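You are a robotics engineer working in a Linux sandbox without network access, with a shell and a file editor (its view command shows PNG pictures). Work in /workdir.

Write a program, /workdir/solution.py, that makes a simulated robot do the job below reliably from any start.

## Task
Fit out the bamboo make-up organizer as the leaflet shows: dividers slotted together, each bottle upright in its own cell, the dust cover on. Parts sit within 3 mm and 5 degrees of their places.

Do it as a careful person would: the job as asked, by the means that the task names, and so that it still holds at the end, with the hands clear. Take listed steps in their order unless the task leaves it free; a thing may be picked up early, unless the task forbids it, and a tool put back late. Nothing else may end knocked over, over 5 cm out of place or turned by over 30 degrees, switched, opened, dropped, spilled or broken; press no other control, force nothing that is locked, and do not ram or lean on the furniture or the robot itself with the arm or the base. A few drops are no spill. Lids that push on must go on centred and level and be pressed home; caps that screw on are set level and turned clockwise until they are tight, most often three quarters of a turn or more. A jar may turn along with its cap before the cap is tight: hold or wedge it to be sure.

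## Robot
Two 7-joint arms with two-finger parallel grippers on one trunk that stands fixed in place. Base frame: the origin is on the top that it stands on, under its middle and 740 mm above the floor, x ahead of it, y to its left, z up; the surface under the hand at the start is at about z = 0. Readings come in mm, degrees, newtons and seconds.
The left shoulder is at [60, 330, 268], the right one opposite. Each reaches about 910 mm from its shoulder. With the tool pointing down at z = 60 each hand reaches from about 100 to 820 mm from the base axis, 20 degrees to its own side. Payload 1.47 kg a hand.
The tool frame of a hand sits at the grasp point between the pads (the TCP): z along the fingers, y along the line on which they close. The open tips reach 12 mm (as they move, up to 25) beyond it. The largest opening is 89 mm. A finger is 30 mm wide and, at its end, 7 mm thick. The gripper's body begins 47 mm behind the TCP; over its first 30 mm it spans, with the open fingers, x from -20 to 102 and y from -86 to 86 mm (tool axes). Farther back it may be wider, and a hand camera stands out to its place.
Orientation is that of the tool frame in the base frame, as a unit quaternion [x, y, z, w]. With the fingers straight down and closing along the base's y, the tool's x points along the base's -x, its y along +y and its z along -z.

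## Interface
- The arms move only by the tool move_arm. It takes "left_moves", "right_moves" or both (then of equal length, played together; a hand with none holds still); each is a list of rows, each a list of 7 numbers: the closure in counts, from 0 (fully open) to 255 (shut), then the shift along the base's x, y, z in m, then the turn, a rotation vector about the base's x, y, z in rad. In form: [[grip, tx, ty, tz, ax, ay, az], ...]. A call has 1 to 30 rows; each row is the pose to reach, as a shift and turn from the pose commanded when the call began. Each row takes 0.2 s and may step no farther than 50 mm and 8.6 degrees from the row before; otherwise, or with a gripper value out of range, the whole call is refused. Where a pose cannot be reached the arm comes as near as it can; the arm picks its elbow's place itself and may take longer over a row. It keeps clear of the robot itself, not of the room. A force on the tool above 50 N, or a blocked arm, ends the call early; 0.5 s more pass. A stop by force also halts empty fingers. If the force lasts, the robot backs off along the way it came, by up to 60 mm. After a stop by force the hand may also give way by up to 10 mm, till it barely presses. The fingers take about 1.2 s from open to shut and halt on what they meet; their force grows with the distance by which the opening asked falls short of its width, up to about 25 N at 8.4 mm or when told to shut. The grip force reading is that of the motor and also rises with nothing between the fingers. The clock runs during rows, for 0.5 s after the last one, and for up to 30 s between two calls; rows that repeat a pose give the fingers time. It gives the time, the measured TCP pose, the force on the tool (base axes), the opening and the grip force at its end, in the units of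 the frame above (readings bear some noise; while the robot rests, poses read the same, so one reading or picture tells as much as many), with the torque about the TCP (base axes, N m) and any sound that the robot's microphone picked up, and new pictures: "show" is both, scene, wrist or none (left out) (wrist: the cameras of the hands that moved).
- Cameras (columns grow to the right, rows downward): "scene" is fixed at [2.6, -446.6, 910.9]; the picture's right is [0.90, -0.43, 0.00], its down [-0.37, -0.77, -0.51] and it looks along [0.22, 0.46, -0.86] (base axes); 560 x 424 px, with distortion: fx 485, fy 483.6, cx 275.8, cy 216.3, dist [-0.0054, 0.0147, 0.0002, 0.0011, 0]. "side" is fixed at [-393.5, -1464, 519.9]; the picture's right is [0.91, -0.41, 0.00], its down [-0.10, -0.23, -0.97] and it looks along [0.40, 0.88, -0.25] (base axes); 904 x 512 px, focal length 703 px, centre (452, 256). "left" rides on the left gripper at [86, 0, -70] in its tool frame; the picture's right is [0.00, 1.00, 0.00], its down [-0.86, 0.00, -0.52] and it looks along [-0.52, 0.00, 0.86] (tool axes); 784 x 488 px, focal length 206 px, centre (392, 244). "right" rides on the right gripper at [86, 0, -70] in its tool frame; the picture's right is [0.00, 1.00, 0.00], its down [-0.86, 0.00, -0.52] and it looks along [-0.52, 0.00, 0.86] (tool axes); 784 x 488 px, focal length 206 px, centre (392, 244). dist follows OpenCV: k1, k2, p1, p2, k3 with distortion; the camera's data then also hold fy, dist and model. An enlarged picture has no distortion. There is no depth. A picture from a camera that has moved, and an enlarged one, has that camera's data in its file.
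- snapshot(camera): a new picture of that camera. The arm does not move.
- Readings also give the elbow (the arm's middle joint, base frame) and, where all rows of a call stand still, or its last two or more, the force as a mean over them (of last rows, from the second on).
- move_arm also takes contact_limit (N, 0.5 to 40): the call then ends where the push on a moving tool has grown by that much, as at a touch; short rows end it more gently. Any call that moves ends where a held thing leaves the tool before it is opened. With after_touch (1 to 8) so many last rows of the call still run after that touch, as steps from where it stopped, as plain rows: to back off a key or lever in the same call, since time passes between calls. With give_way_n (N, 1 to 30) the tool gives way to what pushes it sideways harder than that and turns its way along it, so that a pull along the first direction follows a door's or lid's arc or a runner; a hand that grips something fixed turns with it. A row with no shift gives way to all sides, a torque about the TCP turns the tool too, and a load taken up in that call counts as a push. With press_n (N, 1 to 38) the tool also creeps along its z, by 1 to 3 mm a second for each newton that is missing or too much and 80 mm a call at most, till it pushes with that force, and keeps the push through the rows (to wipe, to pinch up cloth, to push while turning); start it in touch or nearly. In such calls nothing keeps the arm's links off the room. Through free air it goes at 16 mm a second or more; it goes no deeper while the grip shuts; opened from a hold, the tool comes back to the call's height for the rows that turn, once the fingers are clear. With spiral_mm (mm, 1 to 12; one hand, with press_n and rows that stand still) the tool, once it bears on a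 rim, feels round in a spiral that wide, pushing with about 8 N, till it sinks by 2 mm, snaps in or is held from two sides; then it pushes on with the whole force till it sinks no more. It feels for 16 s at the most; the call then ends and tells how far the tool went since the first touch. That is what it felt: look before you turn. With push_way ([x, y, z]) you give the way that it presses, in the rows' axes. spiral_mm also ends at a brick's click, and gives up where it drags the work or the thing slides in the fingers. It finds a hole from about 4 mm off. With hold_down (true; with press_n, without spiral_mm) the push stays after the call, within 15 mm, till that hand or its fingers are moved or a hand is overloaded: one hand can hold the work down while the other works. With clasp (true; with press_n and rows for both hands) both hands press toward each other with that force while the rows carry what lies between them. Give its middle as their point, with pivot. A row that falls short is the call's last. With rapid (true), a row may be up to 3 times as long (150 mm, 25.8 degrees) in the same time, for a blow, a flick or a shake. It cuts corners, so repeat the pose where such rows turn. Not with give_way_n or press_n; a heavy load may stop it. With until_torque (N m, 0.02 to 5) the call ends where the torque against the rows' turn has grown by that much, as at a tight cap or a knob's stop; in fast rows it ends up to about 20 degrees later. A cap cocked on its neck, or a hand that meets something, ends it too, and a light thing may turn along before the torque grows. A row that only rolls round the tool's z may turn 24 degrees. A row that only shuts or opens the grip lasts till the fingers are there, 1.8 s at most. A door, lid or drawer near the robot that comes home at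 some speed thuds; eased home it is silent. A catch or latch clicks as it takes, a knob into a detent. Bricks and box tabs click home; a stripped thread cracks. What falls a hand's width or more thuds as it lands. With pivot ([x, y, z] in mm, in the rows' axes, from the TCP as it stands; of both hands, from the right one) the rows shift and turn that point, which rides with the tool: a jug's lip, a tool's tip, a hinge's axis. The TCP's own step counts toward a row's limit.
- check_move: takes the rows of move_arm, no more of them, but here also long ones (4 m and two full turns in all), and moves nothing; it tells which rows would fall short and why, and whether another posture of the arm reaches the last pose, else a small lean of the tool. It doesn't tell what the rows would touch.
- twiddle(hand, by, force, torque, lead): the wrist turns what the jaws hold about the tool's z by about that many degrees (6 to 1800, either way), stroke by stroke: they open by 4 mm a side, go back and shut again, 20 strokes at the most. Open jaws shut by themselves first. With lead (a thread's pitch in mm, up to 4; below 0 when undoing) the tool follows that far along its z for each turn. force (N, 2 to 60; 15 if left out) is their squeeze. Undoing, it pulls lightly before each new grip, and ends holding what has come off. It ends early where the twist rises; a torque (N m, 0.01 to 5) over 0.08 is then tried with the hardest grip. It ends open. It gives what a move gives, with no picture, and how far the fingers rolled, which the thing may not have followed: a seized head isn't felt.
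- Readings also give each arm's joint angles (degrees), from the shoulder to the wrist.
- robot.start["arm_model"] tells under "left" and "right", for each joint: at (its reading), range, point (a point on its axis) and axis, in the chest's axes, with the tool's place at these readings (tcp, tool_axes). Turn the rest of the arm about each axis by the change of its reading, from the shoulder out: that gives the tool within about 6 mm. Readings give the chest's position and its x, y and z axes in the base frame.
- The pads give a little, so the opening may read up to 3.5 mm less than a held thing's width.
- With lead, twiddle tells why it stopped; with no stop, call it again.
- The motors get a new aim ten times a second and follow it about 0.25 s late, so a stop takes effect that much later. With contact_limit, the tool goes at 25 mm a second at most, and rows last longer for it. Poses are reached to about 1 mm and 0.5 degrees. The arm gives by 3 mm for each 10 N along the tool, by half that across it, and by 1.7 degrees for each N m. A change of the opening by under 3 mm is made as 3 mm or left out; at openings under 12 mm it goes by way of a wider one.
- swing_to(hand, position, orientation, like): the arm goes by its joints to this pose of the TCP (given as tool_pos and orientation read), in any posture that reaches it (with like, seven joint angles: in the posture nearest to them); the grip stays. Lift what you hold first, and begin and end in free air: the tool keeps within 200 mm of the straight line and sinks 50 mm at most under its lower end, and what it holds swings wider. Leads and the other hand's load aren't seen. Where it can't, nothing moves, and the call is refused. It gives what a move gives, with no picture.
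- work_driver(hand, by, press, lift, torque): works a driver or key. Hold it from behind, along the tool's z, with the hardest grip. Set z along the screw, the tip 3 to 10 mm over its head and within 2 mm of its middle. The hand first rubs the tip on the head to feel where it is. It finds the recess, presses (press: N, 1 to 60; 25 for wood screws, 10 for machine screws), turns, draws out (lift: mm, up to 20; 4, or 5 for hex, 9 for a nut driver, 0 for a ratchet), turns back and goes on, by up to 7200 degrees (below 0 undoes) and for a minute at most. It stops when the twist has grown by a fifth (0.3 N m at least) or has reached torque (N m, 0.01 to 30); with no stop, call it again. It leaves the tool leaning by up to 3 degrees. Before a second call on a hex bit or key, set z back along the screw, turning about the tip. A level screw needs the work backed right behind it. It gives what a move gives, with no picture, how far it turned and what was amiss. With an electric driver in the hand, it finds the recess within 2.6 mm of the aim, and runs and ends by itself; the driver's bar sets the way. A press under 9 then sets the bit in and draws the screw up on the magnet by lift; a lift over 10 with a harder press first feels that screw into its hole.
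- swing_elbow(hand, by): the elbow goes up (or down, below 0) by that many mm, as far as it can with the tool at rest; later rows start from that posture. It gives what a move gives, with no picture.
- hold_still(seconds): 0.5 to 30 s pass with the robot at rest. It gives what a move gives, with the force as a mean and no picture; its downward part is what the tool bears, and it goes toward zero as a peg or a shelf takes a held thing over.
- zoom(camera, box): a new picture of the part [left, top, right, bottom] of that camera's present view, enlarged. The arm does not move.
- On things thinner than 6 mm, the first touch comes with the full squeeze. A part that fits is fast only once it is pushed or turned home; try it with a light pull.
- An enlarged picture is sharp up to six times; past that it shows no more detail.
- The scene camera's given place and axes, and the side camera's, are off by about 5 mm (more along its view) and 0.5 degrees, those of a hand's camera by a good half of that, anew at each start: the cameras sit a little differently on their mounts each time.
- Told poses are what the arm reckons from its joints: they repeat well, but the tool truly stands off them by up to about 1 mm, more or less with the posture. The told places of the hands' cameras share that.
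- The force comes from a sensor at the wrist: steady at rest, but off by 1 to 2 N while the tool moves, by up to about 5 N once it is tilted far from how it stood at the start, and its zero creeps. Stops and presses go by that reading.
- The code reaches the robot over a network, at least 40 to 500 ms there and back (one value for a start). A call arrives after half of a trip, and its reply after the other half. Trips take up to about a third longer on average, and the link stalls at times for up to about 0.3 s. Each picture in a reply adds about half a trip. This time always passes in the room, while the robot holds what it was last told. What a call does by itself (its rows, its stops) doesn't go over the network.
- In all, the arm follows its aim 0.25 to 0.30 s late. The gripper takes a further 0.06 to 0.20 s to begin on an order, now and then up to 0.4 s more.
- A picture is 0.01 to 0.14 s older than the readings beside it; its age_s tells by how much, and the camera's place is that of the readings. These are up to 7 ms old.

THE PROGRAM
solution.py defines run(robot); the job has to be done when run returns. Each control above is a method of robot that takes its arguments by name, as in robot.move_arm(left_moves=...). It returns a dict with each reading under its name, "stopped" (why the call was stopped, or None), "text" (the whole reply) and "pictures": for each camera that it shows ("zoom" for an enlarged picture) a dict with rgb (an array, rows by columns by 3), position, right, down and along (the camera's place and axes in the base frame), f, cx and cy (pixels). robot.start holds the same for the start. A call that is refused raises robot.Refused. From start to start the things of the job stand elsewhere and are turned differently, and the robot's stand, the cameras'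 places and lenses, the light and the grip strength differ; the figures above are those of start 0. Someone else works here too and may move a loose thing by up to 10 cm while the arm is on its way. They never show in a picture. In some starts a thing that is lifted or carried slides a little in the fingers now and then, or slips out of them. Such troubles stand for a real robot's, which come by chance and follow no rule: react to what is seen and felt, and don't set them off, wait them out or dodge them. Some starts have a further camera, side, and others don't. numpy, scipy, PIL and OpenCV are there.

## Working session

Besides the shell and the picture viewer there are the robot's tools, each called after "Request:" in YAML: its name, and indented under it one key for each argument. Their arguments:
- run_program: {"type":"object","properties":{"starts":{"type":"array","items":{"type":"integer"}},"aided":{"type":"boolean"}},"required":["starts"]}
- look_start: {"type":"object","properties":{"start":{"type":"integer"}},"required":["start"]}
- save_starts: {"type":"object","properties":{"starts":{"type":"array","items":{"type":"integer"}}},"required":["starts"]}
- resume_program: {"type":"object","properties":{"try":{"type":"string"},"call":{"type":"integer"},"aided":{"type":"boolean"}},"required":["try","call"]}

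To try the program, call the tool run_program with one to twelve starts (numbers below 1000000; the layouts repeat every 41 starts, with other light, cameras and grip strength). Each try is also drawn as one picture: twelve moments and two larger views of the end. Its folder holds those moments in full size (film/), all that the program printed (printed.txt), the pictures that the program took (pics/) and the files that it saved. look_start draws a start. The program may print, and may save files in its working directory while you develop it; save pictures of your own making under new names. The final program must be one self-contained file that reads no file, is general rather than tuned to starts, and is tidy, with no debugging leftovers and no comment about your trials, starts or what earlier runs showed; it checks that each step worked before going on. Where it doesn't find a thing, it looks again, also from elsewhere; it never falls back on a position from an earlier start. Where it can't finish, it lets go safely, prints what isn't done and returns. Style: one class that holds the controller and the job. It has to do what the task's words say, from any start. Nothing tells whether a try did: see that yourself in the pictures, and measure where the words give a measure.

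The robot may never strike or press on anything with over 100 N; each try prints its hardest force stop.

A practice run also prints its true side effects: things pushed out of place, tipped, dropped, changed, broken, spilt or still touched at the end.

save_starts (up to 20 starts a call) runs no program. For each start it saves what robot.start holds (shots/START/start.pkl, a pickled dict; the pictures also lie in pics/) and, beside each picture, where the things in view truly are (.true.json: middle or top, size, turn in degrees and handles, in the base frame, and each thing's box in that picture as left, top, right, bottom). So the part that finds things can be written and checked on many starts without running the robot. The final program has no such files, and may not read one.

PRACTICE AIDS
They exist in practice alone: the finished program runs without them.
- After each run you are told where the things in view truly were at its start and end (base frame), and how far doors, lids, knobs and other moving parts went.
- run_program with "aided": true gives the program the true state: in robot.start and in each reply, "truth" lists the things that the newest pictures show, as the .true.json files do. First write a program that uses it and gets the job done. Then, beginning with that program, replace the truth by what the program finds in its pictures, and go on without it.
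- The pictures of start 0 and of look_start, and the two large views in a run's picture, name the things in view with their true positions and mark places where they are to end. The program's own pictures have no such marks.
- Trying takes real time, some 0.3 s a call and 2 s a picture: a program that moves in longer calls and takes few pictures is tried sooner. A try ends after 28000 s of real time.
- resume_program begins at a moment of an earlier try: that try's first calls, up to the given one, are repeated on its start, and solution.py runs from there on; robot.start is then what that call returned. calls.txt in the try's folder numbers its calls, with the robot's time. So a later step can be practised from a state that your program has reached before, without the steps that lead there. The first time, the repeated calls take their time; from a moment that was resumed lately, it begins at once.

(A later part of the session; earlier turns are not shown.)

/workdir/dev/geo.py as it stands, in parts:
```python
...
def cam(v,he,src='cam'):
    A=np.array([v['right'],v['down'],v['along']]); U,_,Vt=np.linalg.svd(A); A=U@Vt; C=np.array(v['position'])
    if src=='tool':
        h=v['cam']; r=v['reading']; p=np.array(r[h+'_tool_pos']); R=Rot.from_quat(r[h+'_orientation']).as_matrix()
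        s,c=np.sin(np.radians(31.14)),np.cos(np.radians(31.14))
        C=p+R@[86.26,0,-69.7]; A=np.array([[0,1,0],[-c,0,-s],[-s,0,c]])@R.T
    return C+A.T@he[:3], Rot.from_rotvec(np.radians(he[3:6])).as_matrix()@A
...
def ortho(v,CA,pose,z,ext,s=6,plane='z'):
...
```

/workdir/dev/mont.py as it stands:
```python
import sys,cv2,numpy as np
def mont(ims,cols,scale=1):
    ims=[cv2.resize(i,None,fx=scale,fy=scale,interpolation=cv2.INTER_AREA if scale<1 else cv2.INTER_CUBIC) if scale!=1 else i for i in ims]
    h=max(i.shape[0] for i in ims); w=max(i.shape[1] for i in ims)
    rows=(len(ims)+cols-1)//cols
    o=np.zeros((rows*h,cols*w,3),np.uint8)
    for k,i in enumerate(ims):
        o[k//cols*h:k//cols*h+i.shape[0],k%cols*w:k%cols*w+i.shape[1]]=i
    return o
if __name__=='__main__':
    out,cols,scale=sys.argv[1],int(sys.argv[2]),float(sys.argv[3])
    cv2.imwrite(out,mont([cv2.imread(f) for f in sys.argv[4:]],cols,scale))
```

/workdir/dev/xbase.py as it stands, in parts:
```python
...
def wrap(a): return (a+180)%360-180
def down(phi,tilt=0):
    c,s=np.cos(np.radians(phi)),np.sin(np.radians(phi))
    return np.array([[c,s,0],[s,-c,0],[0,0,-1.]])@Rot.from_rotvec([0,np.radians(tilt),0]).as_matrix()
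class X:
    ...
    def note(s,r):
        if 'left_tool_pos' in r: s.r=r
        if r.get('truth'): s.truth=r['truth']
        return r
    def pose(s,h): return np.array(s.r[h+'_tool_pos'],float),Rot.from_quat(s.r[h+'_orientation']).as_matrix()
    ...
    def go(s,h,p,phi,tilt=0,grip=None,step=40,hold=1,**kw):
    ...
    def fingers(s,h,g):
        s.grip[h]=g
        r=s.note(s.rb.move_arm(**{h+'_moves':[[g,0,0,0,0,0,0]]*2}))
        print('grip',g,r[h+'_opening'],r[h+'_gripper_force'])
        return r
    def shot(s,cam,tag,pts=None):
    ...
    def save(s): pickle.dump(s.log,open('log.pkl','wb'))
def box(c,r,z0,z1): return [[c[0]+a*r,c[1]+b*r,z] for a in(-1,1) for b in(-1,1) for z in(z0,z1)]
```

View /tmp/m1.png

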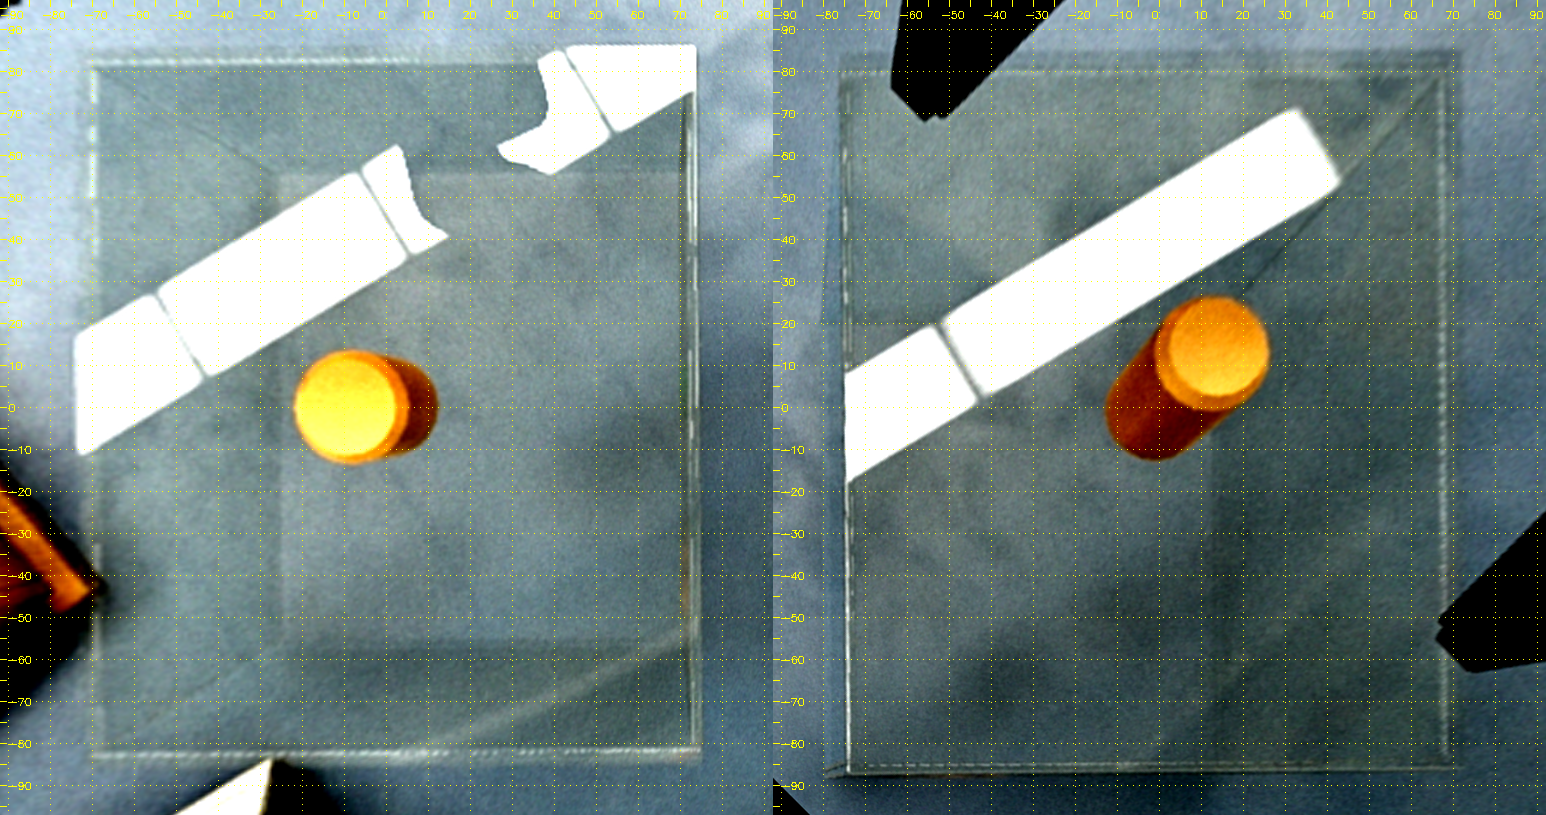

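```bash
cd /workdir; cat > dev/x2.py <<'E'
def run(robot):
    x=X(robot)
    x.go('right',[400,-560,200],-24)
    x.shot('side','hand',box([420,-560],130,160,520))
    x.fingers('right',210)
    x.go('right',[400,-560,200],66)
    x.shot('side','hand',box([400,-560],130,160,520))
    x.shot('scene','post',box([0,0],110,0,120))
    x.go('left',[220,150,200],0)
    x.shot('left','post')
    for g in (255,225,200,150):
        x.fingers('right',g)
        x.go('right',[400,-560,32],66)
        r=x.note(robot.move_arm(right_moves=[[g,0,0,-.002*k,0,0,0] for k in range(1,13)],contact_limit=3))
        print(g,r['stopped'],r['right_tool_pos'],r['right_contact_force'],r['time_s'])
        if g==255: print(r['text'][:150], r['text'][-200:])
        x.go('right',[400,-560,40],66)
    for d in [(.3,0,0),(.3,0,0),(.3,0,0),(-.3,0,0),(-.3,0,0),(0,0,0),(0,0,0),(0,0,.3),(0,0,.3),(0,0,-.3),(0,0,0),(2,0,0),(-2,0,0)]:
        p0,R0=x.pose('right')
        r=x.note(robot.move_arm(right_moves=[[150,d[0]/1000,d[1]/1000,0,0,0,np.radians(d[2])]]*2))
        p,R=x.pose('right'); print(d,(p-p0).round(2),np.degrees(Rot.from_matrix(R@R0.T).as_rotvec()).round(2))
    r=robot.check_move(right_moves=[[150,0,0,.1,0,0,0],[150,.6,0,.1,0,0,0],[150,-.35,.5,0,0,0,0]])
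    print({k:v for k,v in r.items() if k!='truth'})
    r=robot.check_move(right_moves=[[150,0,0,.1,0,0,0]])
    print({k:v for k,v in r.items() if k!='truth'})
    x.save()
E
sed -i "s/print(h,p.round(),round(phi),'err'.*/pass/; s/print('grip',g.*/pass/" dev/xbase.py
cat dev/xbase.py dev/x2.py > solution.py
```

```text
(no output)
```

Request:
run_program:
  starts: [0]
  aided: true

```text
start 0: the program ran to its end; ended at 51 s after 41 calls; force stops 0; side effects: none; picture: runs/007_start0/film.png
truly, at the start (base frame, mm): bamboo organizer middle [439.0, 53.0, 19.0], turned 101.0 degrees; long brown divider middle [134.0, 176.0, 23.0], turned -81.0 degrees; short cream divider middle [213.0, 189.0, 23.0], turned -81.0 degrees; long brown divider middle [174.0, 182.0, 23.0], turned -81.0 degrees; short cream divider middle [253.0, 195.0, 23.0], turned -81.0 degrees; brown foundation bottle middle [173.0, -283.0, 37.0], turned 122.0 degrees; beige foundation bottle middle [439.0, -215.0, 37.0], turned 117.0 degrees; cream foundation bottle middle [377.0, -198.0, 37.0], turned -18.0 degrees; purple nail lacquer bottle middle [193.0, -25.0, 35.0], turned -23.0 degrees; red nail lacquer bottle middle [358.0, -398.0, 35.0], turned -121.0 degrees; pink nail lacquer bottle middle [531.0, -105.0, 35.0], turned 45.0 degrees; green serum bottle middle [275.0, 43.0, 39.0], turned -53.0 degrees; orange serum bottle middle [342.0, -87.0, 39.0], turned 173.0 degrees; blue serum bottle middle [285.0, -257.0, 39.0], turned -107.0 degrees; clear dust cover middle [527.0, 297.0, 55.0], turned 59.0 degrees; divider holder middle [193.0, 186.0, 9.0], turned -81.0 degrees
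truly, at the end (base frame, mm): bamboo organizer middle [439.0, 53.0, 19.0], turned 101.0 degrees; long brown divider middle [134.0, 176.0, 23.0], turned -81.0 degrees; short cream divider middle [213.0, 189.0, 23.0], turned -81.0 degrees; long brown divider middle [174.0, 182.0, 23.0], turned -81.0 degrees; short cream divider middle [253.0, 195.0, 23.0], turned -81.0 degrees; brown foundation bottle middle [173.0, -283.0, 37.0], turned 122.0 degrees; beige foundation bottle middle [439.0, -215.0, 37.0], turned 117.0 degrees; cream foundation bottle middle [377.0, -198.0, 37.0], turned -18.0 degrees; purple nail lacquer bottle middle [193.0, -25.0, 35.0], turned -23.0 degrees; red nail lacquer bottle middle [358.0, -398.0, 35.0], turned -121.0 degrees; pink nail lacquer bottle middle [531.0, -105.0, 35.0], turned 45.0 degrees; green serum bottle middle [275.0, 43.0, 39.0], turned -53.0 degrees; orange serum bottle middle [342.0, -87.0, 39.0], turned 173.0 degrees; blue serum bottle middle [285.0, -257.0, 39.0], turned -107.0 degrees; clear dust cover middle [527.0, 297.0, 55.0], turned 59.0 degrees; divider holder middle [193.0, 186.0, 9.0], turned -81.0 degrees
255 stopped in row 6 (right hand): the force on the tool changed by as much as was asked; the commanded pose now lies on the row's line, as far along as the tool got [400.2, -560.4, 24.4] [-0.2, 0.2, 0.9] 22.8
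time_s: 22.8
left_tool_pos: [220.4, 149.9, 200.5]
left_orientation: [1.0, 0.001, 0.0, 0.002]
left_contact_force: [0.2, -0.2, 0.0]
left_moment: [0.03,  .0], [0.0, 1.0, 0.0], [0.0, 0.0, 1.0]]
stopped in row 6 (right hand): the force on the tool changed by as much as was asked; the commanded pose now lies on the row's line, as far along as the tool got
225 stopped in row 6 (right hand): the force on the tool changed by as much as was asked; the commanded pose now lies on the row's line, as far along as the tool got [400.7, -560.5, 25.1] [0.1, -0.2, 0.6] 27.8
200 stopped in row 6 (right hand): the force on the tool changed by as much as was asked; the commanded pose now lies on the row's line, as far along as the tool got [400.1, -560.3, 25.4] [0.1, -0.3, 0.6] 32.8
150 stopped in row 6 (right hand): the force on the tool changed by as much as was asked; the commanded pose now lies on the row's line, as far along as the tool got [400.0, -560.6, 24.7] [0.2, -0.4, 0.5] 37.8
(0.3, 0, 0) [ 0.1  0.  -0.1] [0. 0. 0.]
(0.3, 0, 0) [0. 0. 0.] [0. 0. 0.]
(0.3, 0, 0) [1.4 0.3 1. ] [0. 0. 0.]
(-0.3, 0, 0) [-0.1  0.   0. ] [0. 0. 0.]
(-0.3, 0, 0) [-1.5 -0.4 -0.4] [ 0.1   0.06 -0.  ]
(0, 0, 0) [0.1 0.  0. ] [-0.1  -0.06  0.  ]
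(0, 0, 0) [0. 0. 0.] [0. 0. 0.]
(0, 0, 0.3) [0. 0. 0.] [0.   0.   0.48]
(0, 0, 0.3) [-0.1 -0.1  0. ] [0. 0. 0.]
(0, 0, -0.3) [0.1 0.1 0. ] [0. 0. 0.]
(0, 0, 0) [0. 0. 0.] [0. 0. 0.]
(2, 0, 0) [2.6 0.  0.1] [0. 0. 0.]
(-2, 0, 0) [-2.2 -0.4 -0.1] [0. 0. 0.]
{'stopped': None, 'text': 'right hand would fall short: row 2, 3 (row 2: the arm is stretched; short by 265.0 mm and 0.0 degrees; no clear posture reaches the last pose from here)', 'right hand would fall short': 'row 2, 3 (row 2: the arm is stretched; short by 265.0 mm and 0.0 degrees; no clear posture reaches the last pose from here)', 'pictures': {}}
{'stopped': None, 'text': 'every row is in reach', 'every row is in reach': '', 'pictures': {}}
```

```bash
cd /workdir; python3 - <<'E'
import pickle,cv2,sys,glob
sys.path.insert(0,'dev')
from geo import *
from mont import mont
d=sorted(glob.glob('runs/*'))[-1]
L=pickle.load(open(d+'/log.pkl','rb'))
ims=[]
for v,ph in zip(L[:2],(-24,-24)):
    CA=cam(v,np.zeros(6)); ims.append(ortho(v,CA,np.r_[400,-560,200,ph],0,(-130,130,-40,300),2.6,'y'))
cv2.imwrite('/tmp/m1.png',mont([mont(ims,2),mont([v['rgb'][...,::-1] for v in L[2:]],2)],1)[:1380])
E
```

```text
(no output)
```

View /tmp/m1.png

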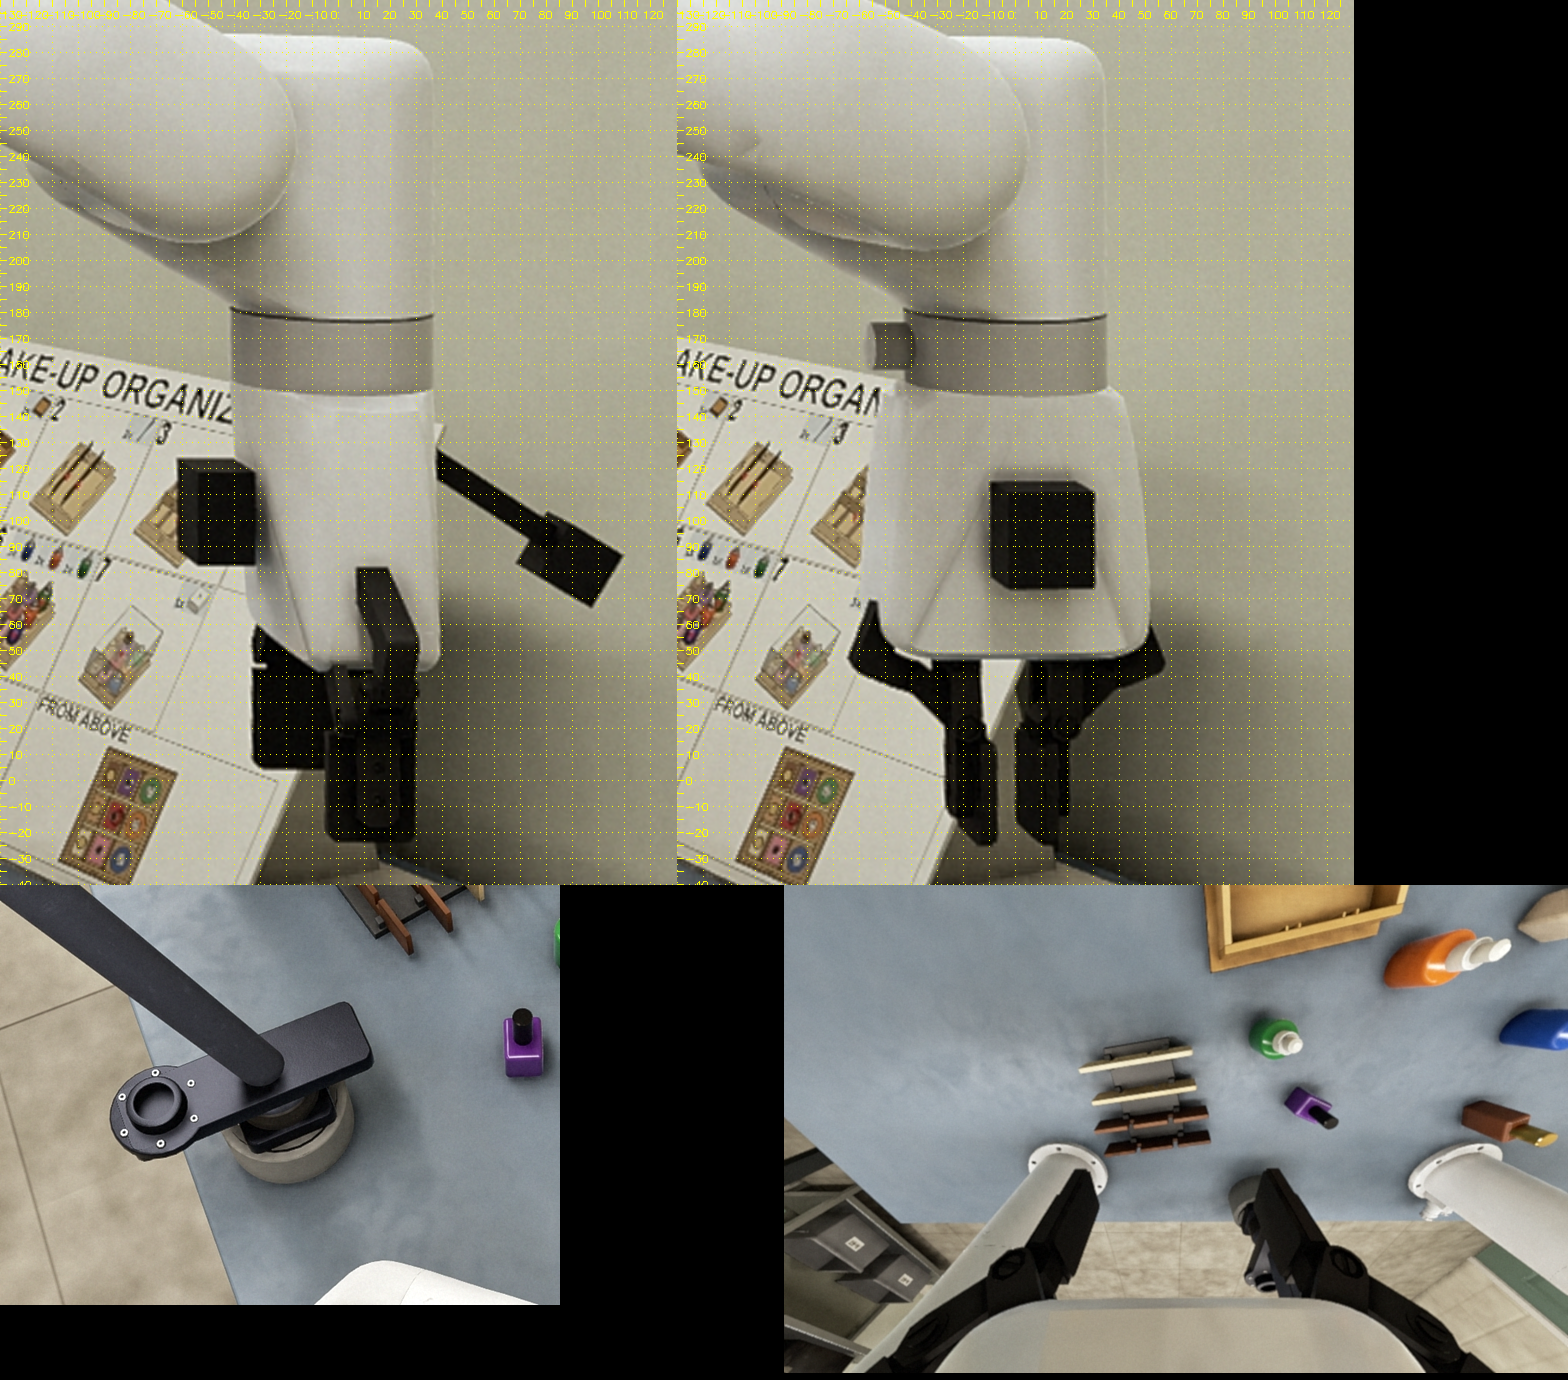

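```bash
cd /workdir; cat > dev/x3.py <<'E'
def run(robot):
    x=X(robot); h='left'
    cp,cR=x.pose(h); rng=np.random.default_rng(0); np.set_printoptions(precision=2,suppress=True,linewidth=150)
    def mv(way,**kw):
        nonlocal cp,cR
        rows=[[0,*((q-cp)/1000),*Rot.from_matrix(R@cR.T).as_rotvec()] for q,R in way]
        x.note(robot.move_arm(left_moves=[[float(v) for v in r] for r in rows],**kw)); cp,cR=way[-1]
        p,R=x.pose(h); return np.r_[p-cp,np.degrees(Rot.from_matrix(R@cR.T).as_rotvec())]
    def line(p,phi,step=40,ang=8):
        rv=Rot.from_matrix(down(phi)@cR.T).as_rotvec(); n=int(max(1,np.ceil(np.linalg.norm(p-cp)/step),np.ceil(np.degrees(np.linalg.norm(rv))/ang)))
        return [(cp+(p-cp)*k/n,Rot.from_rotvec(rv*k/n).as_matrix()@cR) for k in range(1,n+1)]
    mv(line(np.array([380,200,250.]),-100))
    E={}
    for i in range(10):
        p=np.array([380,200,200.])+rng.uniform(-60,60,3); phi=-60+rng.uniform(-40,40)
        E.setdefault('big',[]).append(mv(line(p,phi)))
        E.setdefault('hold',[]).append(mv([(cp,cR)]*2))
        E.setdefault('z3',[]).append(mv(line(cp+[0,0,-3],phi)))
        E.setdefault('z10',[]).append(mv(line(cp+[0,0,-10],phi,2.5)))
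        E.setdefault('z10c',[]).append(mv(line(cp+[0,0,-10],phi,5),contact_limit=8))
        E.setdefault('z20',[]).append(mv(line(cp+[0,0,20],phi,20)))
        E.setdefault('yaw',[]).append(mv(line(cp,phi+2)))
    for k,e in E.items(): print(k,np.mean(e,0),np.std(e,0))
    print(np.array(E['big'])[:5]); print(np.array(E['z10c'])[:5])
E
cat dev/xbase.py dev/x3.py > solution.py
```

```text
(no output)
```

Request:
run_program:
  starts: [0]
  aided: true

```text
start 0: the program ran to its end; ended at 73 s after 71 calls; force stops 0; side effects: none; picture: runs/008_start0/film.png
truly, at the start (base frame, mm): bamboo organizer middle [439.0, 53.0, 19.0], turned 101.0 degrees; long brown divider middle [134.0, 176.0, 23.0], turned -81.0 degrees; short cream divider middle [213.0, 189.0, 23.0], turned -81.0 degrees; long brown divider middle [174.0, 182.0, 23.0], turned -81.0 degrees; short cream divider middle [253.0, 195.0, 23.0], turned -81.0 degrees; brown foundation bottle middle [173.0, -283.0, 37.0], turned 122.0 degrees; beige foundation bottle middle [439.0, -215.0, 37.0], turned 117.0 degrees; cream foundation bottle middle [377.0, -198.0, 37.0], turned -18.0 degrees; purple nail lacquer bottle middle [193.0, -25.0, 35.0], turned -23.0 degrees; red nail lacquer bottle middle [358.0, -398.0, 35.0], turned -121.0 degrees; pink nail lacquer bottle middle [531.0, -105.0, 35.0], turned 45.0 degrees; green serum bottle middle [275.0, 43.0, 39.0], turned -53.0 degrees; orange serum bottle middle [342.0, -87.0, 39.0], turned 173.0 degrees; blue serum bottle middle [285.0, -257.0, 39.0], turned -107.0 degrees; clear dust cover middle [527.0, 297.0, 55.0], turned 59.0 degrees; divider holder middle [193.0, 186.0, 9.0], turned -81.0 degrees
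truly, at the end (base frame, mm): bamboo organizer middle [439.0, 53.0, 19.0], turned 101.0 degrees; long brown divider middle [134.0, 176.0, 23.0], turned -81.0 degrees; short cream divider middle [213.0, 189.0, 23.0], turned -81.0 degrees; long brown divider middle [174.0, 182.0, 23.0], turned -81.0 degrees; short cream divider middle [253.0, 195.0, 23.0], turned -81.0 degrees; brown foundation bottle middle [173.0, -283.0, 37.0], turned 122.0 degrees; beige foundation bottle middle [439.0, -215.0, 37.0], turned 117.0 degrees; cream foundation bottle middle [377.0, -198.0, 37.0], turned -18.0 degrees; purple nail lacquer bottle middle [193.0, -25.0, 35.0], turned -23.0 degrees; red nail lacquer bottle middle [358.0, -398.0, 35.0], turned -121.0 degrees; pink nail lacquer bottle middle [531.0, -105.0, 35.0], turned 45.0 degrees; green serum bottle middle [275.0, 43.0, 39.0], turned -53.0 degrees; orange serum bottle middle [342.0, -87.0, 39.0], turned 173.0 degrees; blue serum bottle middle [285.0, -257.0, 39.0], turned -107.0 degrees; clear dust cover middle [527.0, 297.0, 55.0], turned 59.0 degrees; divider holder middle [193.0, 186.0, 9.0], turned -81.0 degrees
big [-0.14  0.23 -0.07 -0.02  0.08 -0.06] [0.32 0.43 0.33 0.17 0.15 0.12]
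hold [-0.25  0.22 -0.09 -0.02  0.07 -0.05] [0.11 0.18 0.16 0.12 0.07 0.14]
z3 [-0.12  0.08 -0.25 -0.03  0.08 -0.05] [0.19 0.2  0.28 0.12 0.12 0.14]
z10 [-0.05  0.1  -0.24 -0.    0.1  -0.05] [0.27 0.22 0.27 0.14 0.09 0.14]
z10c [-0.06  0.07 -0.03 -0.02  0.1  -0.05] [0.29 0.31 0.28 0.12 0.09 0.14]
z20 [-0.35  0.26 -0.02 -0.03 -0.01 -0.05] [0.23 0.43 0.22 0.13 0.12 0.14]
yaw [-0.12  0.1  -0.03 -0.06  0.02  0.08] [0.18 0.28 0.28 0.13 0.09 0.14]
[[-0.04 -0.17  0.18  0.01  0.16 -0.24]
 [-0.39  0.57  0.4  -0.26 -0.03 -0.09]
 [-0.53  0.29  0.3  -0.09 -0.07 -0.12]
 [ 0.61 -0.83 -0.16  0.24  0.09 -0.16]
 [-0.48  0.82 -0.57  0.03  0.25  0.17]]
[[-0.34 -0.07  0.38 -0.07  0.09 -0.24]
 [-0.29 -0.13  0.1  -0.11  0.04 -0.2 ]
 [-0.63  0.49  0.1  -0.07  0.09  0.13]
 [ 0.11 -0.43 -0.46  0.08  0.08 -0.16]
 [ 0.32  0.12  0.13  0.06  0.1   0.11]]
```

```bash
cd /workdir
python3 - <<'E'
import json,pickle,numpy as np,cv2,sys
sys.path.insert(0,'dev')
from mont import mont
T={}
for i in range(40):
    d={}
    for c in ['scene','left','right','side']:
        try:
            for t in json.load(open(f'shots/{i}/pics/000_{c}.true.json'))['things']:
                d[(t['name'],tuple(t['centre']))]=t
        except FileNotFoundError: pass
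    T[i]=list(d.values())
    s=pickle.load(open(f'shots/{i}/start.pkl','rb'))
    SL=np.array(s['arm_model']['left']['point'][0][:2]); SR=np.array(s['arm_model']['right']['point'][0][:2])
    assert np.allclose(SL,[60,330]) and np.allclose(SR,[60,-330])
    o=[]
    for t in T[i]:
        if 'leaf' in t['name'] or 'holder' in t['name']: continue
        c=np.array(t['centre'][:2]); a,b,p=np.linalg.norm(c-SL),np.linalg.norm(c-SR),np.linalg.norm(c)
        if not(225<a<680 or 225<b<680) or min(a,b)<140 or p<150: o.append((t['name'][:6],int(a),int(b),int(p)))
    if o: print(i,o)
pickle.dump(T,open('dev/truth.pkl','wb'))
cv2.imwrite('/tmp/m1.png',mont([cv2.imread(f'shots/{i}/pics/000_scene.png') for i in (12,25,37,36,23,20)],3))
E
```

```text
0 [('brown ', 623, 122, 331)]
4 [('brown ', 711, 106, 406)]
5 [('brown ', 547, 130, 244), ('green ', 778, 137, 465)]
6 [('long b', 161, 779, 475), ('short ', 203, 759, 476), ('long b', 179, 768, 473), ('blue s', 227, 434, 132)]
7 [('cream ', 756, 150, 454)]
8 [('long b', 131, 583, 292)]
9 [('long b', 219, 707, 442), ('purple', 329, 339, 116), ('green ', 533, 127, 208), ('orange', 242, 419, 123)]
11 [('brown ', 551, 109, 226), ('purple', 765, 195, 477), ('orange', 675, 126, 382), ('blue s', 738, 110, 428)]
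12 [('long b', 95, 651, 350), ('long b', 134, 663, 374), ('short ', 213, 693, 428), ('cream ', 551, 123, 246)]
13 [('long b', 139, 591, 304), ('green ', 705, 108, 402)]
14 [('brown ', 598, 131, 308)]
17 [('long b', 204, 731, 455)]
18 [('long b', 131, 694, 400), ('short ', 211, 728, 455), ('long b', 171, 710, 426)]
19 [('brown ', 709, 221, 444), ('orange', 545, 116, 228)]
20 [('long b', 130, 718, 419), ('short ', 195, 704, 430), ('long b', 161, 710, 423)]
21 [('long b', 152, 681, 395), ('short ', 224, 738, 468), ('long b', 187, 709, 431), ('brown ', 449, 211, 129)]
22 [('purple', 680, 149, 394)]
23 [('long b', 115, 663, 367), ('short ', 192, 702, 428), ('long b', 153, 682, 396), ('brown ', 571, 117, 271)]
24 [('orange', 729, 186, 446)]
25 [('brown ', 478, 185, 149), ('beige ', 762, 201, 477), ('green ', 428, 235, 134)]
26 [('brown ', 568, 92, 246), ('cream ', 622, 102, 324), ('purple', 692, 160, 408), ('green ', 458, 230, 123)]
27 [('long b', 213, 808, 514), ('cream ', 286, 379, 114)]
28 [('beige ', 682, 154, 397), ('blue s', 414, 247, 121)]
29 [('long b', 202, 684, 416), ('blue s', 553, 136, 258)]
30 [('purple', 635, 128, 345)]
31 [('long b', 131, 594, 305)]
32 [('long b', 121, 668, 373), ('short ', 197, 712, 437), ('long b', 158, 689, 404)]
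33 [('beige ', 692, 208, 425), ('blue s', 799, 152, 483)]
34 [('beige ', 551, 109, 231), ('purple', 411, 249, 99), ('pink n', 768, 202, 481)]
35 [('cream ', 421, 239, 103), ('purple', 688, 211, 423), ('pink n', 785, 217, 499)]
36 [('long b', 222, 438, 131), ('pink n', 425, 247, 91), ('green ', 754, 137, 448), ('blue s', 744, 212, 468)]
37 [('long b', 122, 714, 413), ('short ', 197, 724, 447), ('long b', 159, 718, 429), ('orange', 426, 240, 140)]
38 [('brown ', 383, 288, 131), ('purple', 717, 154, 426)]
39 [('long b', 168, 763, 466), ('long b', 204, 777, 489)]
```

View /tmp/m1.png

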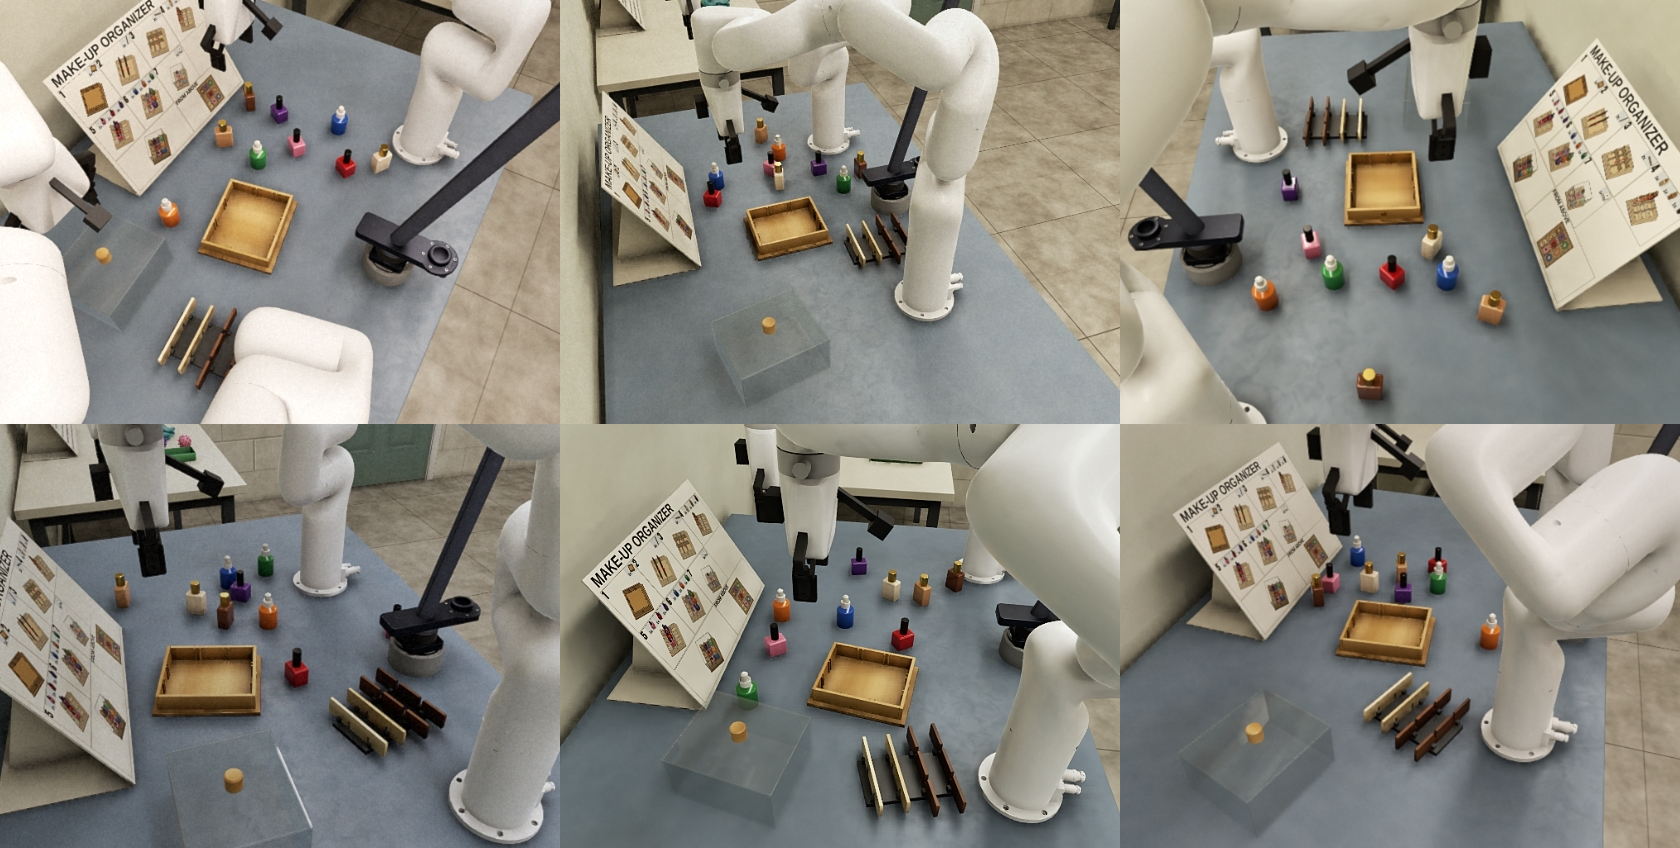

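```bash
cd /workdir; cat > dev/x4.py <<'E'
import re
def run(robot):
    x=X(robot); h='left'
    x.go('right',[150,-620,330],-75)
    x.go('left',[200,0,260],0); x.shot('left','post',box([0,0],110,0,130))
    x.go('left',[130,90,300],45); x.shot('left','post',box([0,0],110,0,130))
    x.shot('side','post',box([0,0],110,0,200))
    x.go('left',[330,250,200],-15)
    cp,cR=x.pose(h); why=set()
    def check(p,phi,pitch,g=200):
        R=down(phi,pitch); p=np.array(p,float)
        way=[(cp,down(-15+wrap(phi+15)/2)),(p+[0,0,110],R),(p,R)]
        rows=[[g,*((q-cp)/1000),*Rot.from_matrix(S@cR.T).as_rotvec()] for q,S in way]
        t=robot.check_move(left_moves=[[float(v) for v in r] for r in rows])['text']
        if 'every row' in t: return ' ok   '
        why.add(re.sub(r'-?[\d.]+','#',t))
        return ('S' if 'itself' in t else 'J' if 'joint' in t else '?')+re.search(r'row (\d)',t).group(1)+('p' if 'another' in t or 'swing' in t else ' ')+'%3d'%float(re.search(r'short by ([\d.]+)',t).group(1))
    rs=(95,110,130,160,190,220)
    print(rs)
    for name,z,rel,pitch in [('bottle',80,0,0),('bottle',80,0,15),('bottle',80,0,25),('bottle',80,0,-15),('div',50,90,0),('div',50,90,-20),('div',50,90,-35),('div',50,90,-50),('div',50,90,20)]:
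        print(name,rel,pitch,'|'.join(check([60+r,330,z],rel,pitch) for r in rs))
    for a in (0,-45,45,90):
        u=np.array([np.cos(np.radians(a)),np.sin(np.radians(a))])
        for pitch in(0,20):
            print('post',a,pitch,'|'.join(check([*(u*r),80],a if a<60 else 30,pitch) for r in (90,110,130,150,170)))
    for w in why: print(w)
    x.save()
E
cat dev/xbase.py dev/x4.py > solution.py
```

```text
(no output)
```

Request:
run_program:
  starts: [0]
  aided: true

```text
start 0: the program ran to its end; ended at 23 s after 103 calls; force stops 0; side effects: none; picture: runs/009_start0/film.png
truly, at the start (base frame, mm): bamboo organizer middle [439.0, 53.0, 19.0], turned 101.0 degrees; long brown divider middle [134.0, 176.0, 23.0], turned -81.0 degrees; short cream divider middle [213.0, 189.0, 23.0], turned -81.0 degrees; long brown divider middle [174.0, 182.0, 23.0], turned -81.0 degrees; short cream divider middle [253.0, 195.0, 23.0], turned -81.0 degrees; brown foundation bottle middle [173.0, -283.0, 37.0], turned 122.0 degrees; beige foundation bottle middle [439.0, -215.0, 37.0], turned 117.0 degrees; cream foundation bottle middle [377.0, -198.0, 37.0], turned -18.0 degrees; purple nail lacquer bottle middle [193.0, -25.0, 35.0], turned -23.0 degrees; red nail lacquer bottle middle [358.0, -398.0, 35.0], turned -121.0 degrees; pink nail lacquer bottle middle [531.0, -105.0, 35.0], turned 45.0 degrees; green serum bottle middle [275.0, 43.0, 39.0], turned -53.0 degrees; orange serum bottle middle [342.0, -87.0, 39.0], turned 173.0 degrees; blue serum bottle middle [285.0, -257.0, 39.0], turned -107.0 degrees; clear dust cover middle [527.0, 297.0, 55.0], turned 59.0 degrees; divider holder middle [193.0, 186.0, 9.0], turned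 -81.0 degrees
truly, at the end (base frame, mm): bamboo organizer middle [439.0, 53.0, 19.0], turned 101.0 degrees; long brown divider middle [134.0, 176.0, 23.0], turned -81.0 degrees; short cream divider middle [213.0, 189.0, 23.0], turned -81.0 degrees; long brown divider middle [174.0, 182.0, 23.0], turned -81.0 degrees; short cream divider middle [253.0, 195.0, 23.0], turned -81.0 degrees; brown foundation bottle middle [173.0, -283.0, 37.0], turned 122.0 degrees; beige foundation bottle middle [439.0, -215.0, 37.0], turned 117.0 degrees; cream foundation bottle middle [377.0, -198.0, 37.0], turned -18.0 degrees; purple nail lacquer bottle middle [193.0, -25.0, 35.0], turned -23.0 degrees; red nail lacquer bottle middle [358.0, -398.0, 35.0], turned -121.0 degrees; pink nail lacquer bottle middle [531.0, -105.0, 35.0], turned 45.0 degrees; green serum bottle middle [275.0, 43.0, 39.0], turned -53.0 degrees; orange serum bottle middle [342.0, -87.0, 39.0], turned 173.0 degrees; blue serum bottle middle [285.0, -257.0, 39.0], turned -107.0 degrees; clear dust cover middle [527.0, 297.0, 55.0], turned 59.0 degrees; divider holder middle [193.0, 186.0, 9.0], turned -81.0 degrees
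(95, 110, 130, 160, 190, 220)
bottle 0 0 ?2  36|?2  21|J3p 31| ok   | ok   | ok   
bottle 0 15 ?2  54|?2  41|?2  23|?3  96|J3p 59|J3p 22
bottle 0 25 ?2  65|?2  53|?2  38|J2  17|J3 112|J3p 91
bottle 0 -15 ?2p 12| ok   | ok   | ok   | ok   | ok   
div 90 0 ?2  55|?2  38|?2  16|J3p 13| ok   | ok   
div 90 -20 ?2  52|?2  36|?2  17| ok   | ok   | ok   
div 90 -35 ?2  50|?2  36|?2  14| ok   | ok   | ok   
div 90 -50 ?2  48|?2  33|?2  12| ok   | ok   | ok   
div 90 20 ?2  53|?2  35|?2  15| ok   | ok   | ok   
post 0 0  ok   | ok   | ok   | ok   | ok   
post 0 20 ?3  25| ok   | ok   | ok   | ok   
post -45 0  ok   | ok   | ok   | ok   | ok   
post -45 20 ?3  44| ok   | ok   | ok   | ok   
post 45 0  ok   | ok   | ok   | ok   | ok   
post 45 20 ?3  46| ok   | ok   | ok   | ok   
post 90 0  ok   | ok   | ok   |?3p 34|?2p143
post 90 20 ?2  13| ok   | ok   | ok   |?2p151
left hand would fall short: row #, # (row #: the arm would meet the robot's body; short by # mm and # degrees; no clear posture reaches the last pose from here; it does with the tool turned by [#, #, #] degrees about the base axes)
left hand would fall short: row #, # (row #: joint #, # at its end (# is at the shoulder); short by # mm and # degrees; no clear posture reaches the last pose from here; it does with the tool turned by [#, #, #] degrees about the base axes)
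left hand would fall short: row #, # (row #: the arm would meet the robot's body; short by # mm and # degrees; no clear posture reaches the last pose from here)
left hand would fall short: row # (row #: the arm would meet the robot's body; short by # mm and # degrees; no clear posture reaches the last pose from here; it does with the tool turned by [#, #, #] degrees about the base axes)
left hand would fall short: row #, # (row #: the arm would meet the robot's body; short by # mm and # degrees; another posture of the arm reaches the last pose)
left hand would fall short: row # (row #: joint #, # at its end (# is at the shoulder); short by # mm and # degrees; no clear posture reaches the last pose from here; it does with the tool turned by [#, #, #] degrees about the base axes)
left hand would fall short: row # (row #: joint #, # at its end (# is at the shoulder); short by # mm and # degrees; another posture of the arm reaches the last pose)
left hand would fall short: row # (row #: the arm would meet the robot's body; short by # mm and # degrees; another posture of the arm reaches the last pose)
```

```bash
cd /workdir; python3 - <<'E'
import pickle,cv2,sys,glob
sys.path.insert(0,'dev')
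from geo import *
from mont import mont
d=sorted(glob.glob('runs/*'))[-1]
print(open(d+'/printed.txt').read()[:1200])
L=pickle.load(open(d+'/log.pkl','rb'))
he=np.r_[-.9,-.7,.2,.18,-.24,-.23]
ims=[L[0]['rgb'][...,::-1],L[1]['rgb'][...,::-1],ortho(L[2],cam(L[2],np.zeros(6)),np.r_[0,0,0,0],0,(-150,150,-10,175),2.6,'y')]
cv2.imwrite('/tmp/m1.png',mont(ims,2))
E
```

```text
(95, 110, 130, 160, 190, 220)
bottle 0 0 ?2  36|?2  21|J3p 31| ok   | ok   | ok   
bottle 0 15 ?2  54|?2  41|?2  23|?3  96|J3p 59|J3p 22
bottle 0 25 ?2  65|?2  53|?2  38|J2  17|J3 112|J3p 91
bottle 0 -15 ?2p 12| ok   | ok   | ok   | ok   | ok   
div 90 0 ?2  55|?2  38|?2  16|J3p 13| ok   | ok   
div 90 -20 ?2  52|?2  36|?2  17| ok   | ok   | ok   
div 90 -35 ?2  50|?2  36|?2  14| ok   | ok   | ok   
div 90 -50 ?2  48|?2  33|?2  12| ok   | ok   | ok   
div 90 20 ?2  53|?2  35|?2  15| ok   | ok   | ok   
post 0 0  ok   | ok   | ok   | ok   | ok   
post 0 20 ?3  25| ok   | ok   | ok   | ok   
post -45 0  ok   | ok   | ok   | ok   | ok   
post -45 20 ?3  44| ok   | ok   | ok   | ok   
post 45 0  ok   | ok   | ok   | ok   | ok   
post 45 20 ?3  46| ok   | ok   | ok   | ok   
post 90 0  ok   | ok   | ok   |?3p 34|?2p143
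post 90 20 ?2  13| ok   | ok   | ok   |?2p151
left hand would fall short: row #, # (row #: the arm would meet the robot's body; short by # mm and # degrees; no clear posture reaches the last pose from here; it does with the tool turned by [#, #, #] degrees about the base axes)
left hand would fall short: row #, # (row #: joint #, # at its end (# is at the shoulder); short
```

View /tmp/m1.png

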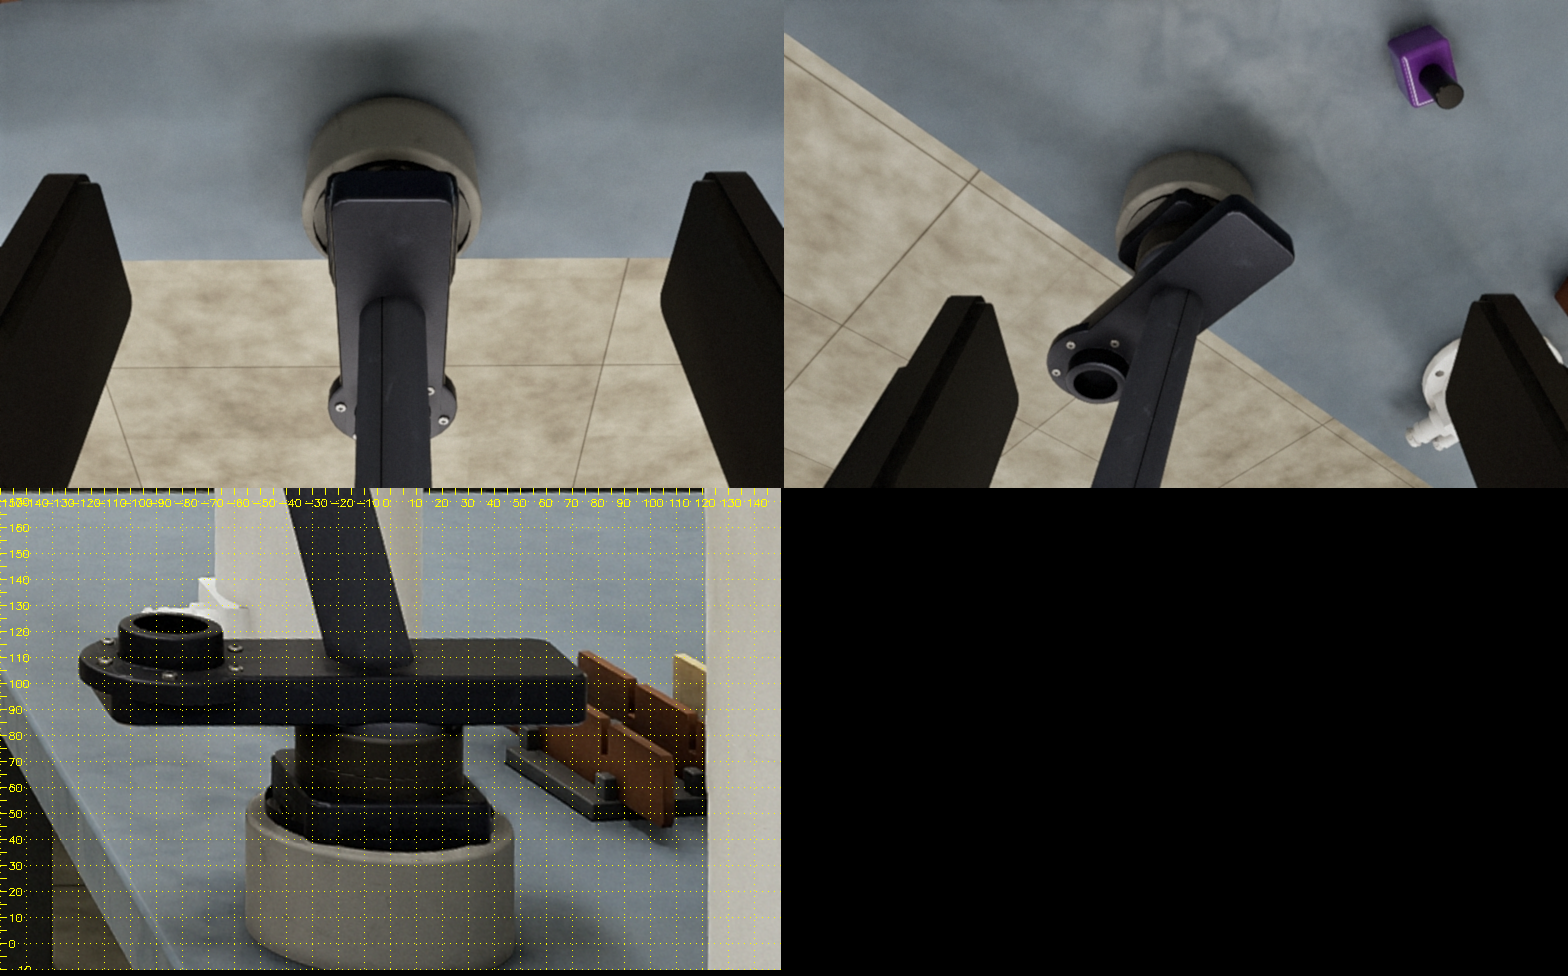

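```bash
cd /workdir
cat > dev/x5.py <<'E'
def run(robot):
    x=X(robot)
    def both(tag):
        for h in('left','right'): one(h,tag)
    def one(h,tag):
        r=robot.zoom(camera=h,box=[168,0,616,279]); v=dict(r['pictures']['zoom']); v['cam']=h; v['tag']=tag
        v['reading']={k:y for k,y in x.r.items() if k not in('pictures','arm_model','truth')}; x.log.append(v)
    for h in('left','right'):
        p,R=x.pose(h); n=5
        x.note(robot.move_arm(**{h+'_moves':[[0,0,0,(400-p[2])/1000*k/n,0,0,0] for k in range(1,n+1)]}))
    for h in('left','right'): x.shot(h,'full')
    both('up')
    for h,s in(('left',1),('right',-1)):
        x.go(h,[330,330*s,340],0); one(h,'front')
        x.go(h,[230,420*s,340],90*s); one(h,'side')
        if h=='left': x.go(h,[60,620,340],90)
    x.go('right',[240,0,340],90); one('right','mid'); x.go('right',[330,-330,340],0); x.go('right',[60,-620,340],-90)
    x.go('left',[330,330,340],0); x.go('left',[240,0,340],-90); one('left','mid')
    x.save()
E
cat dev/xbase.py dev/x5.py > solution.py
```

```text
(no output)
```

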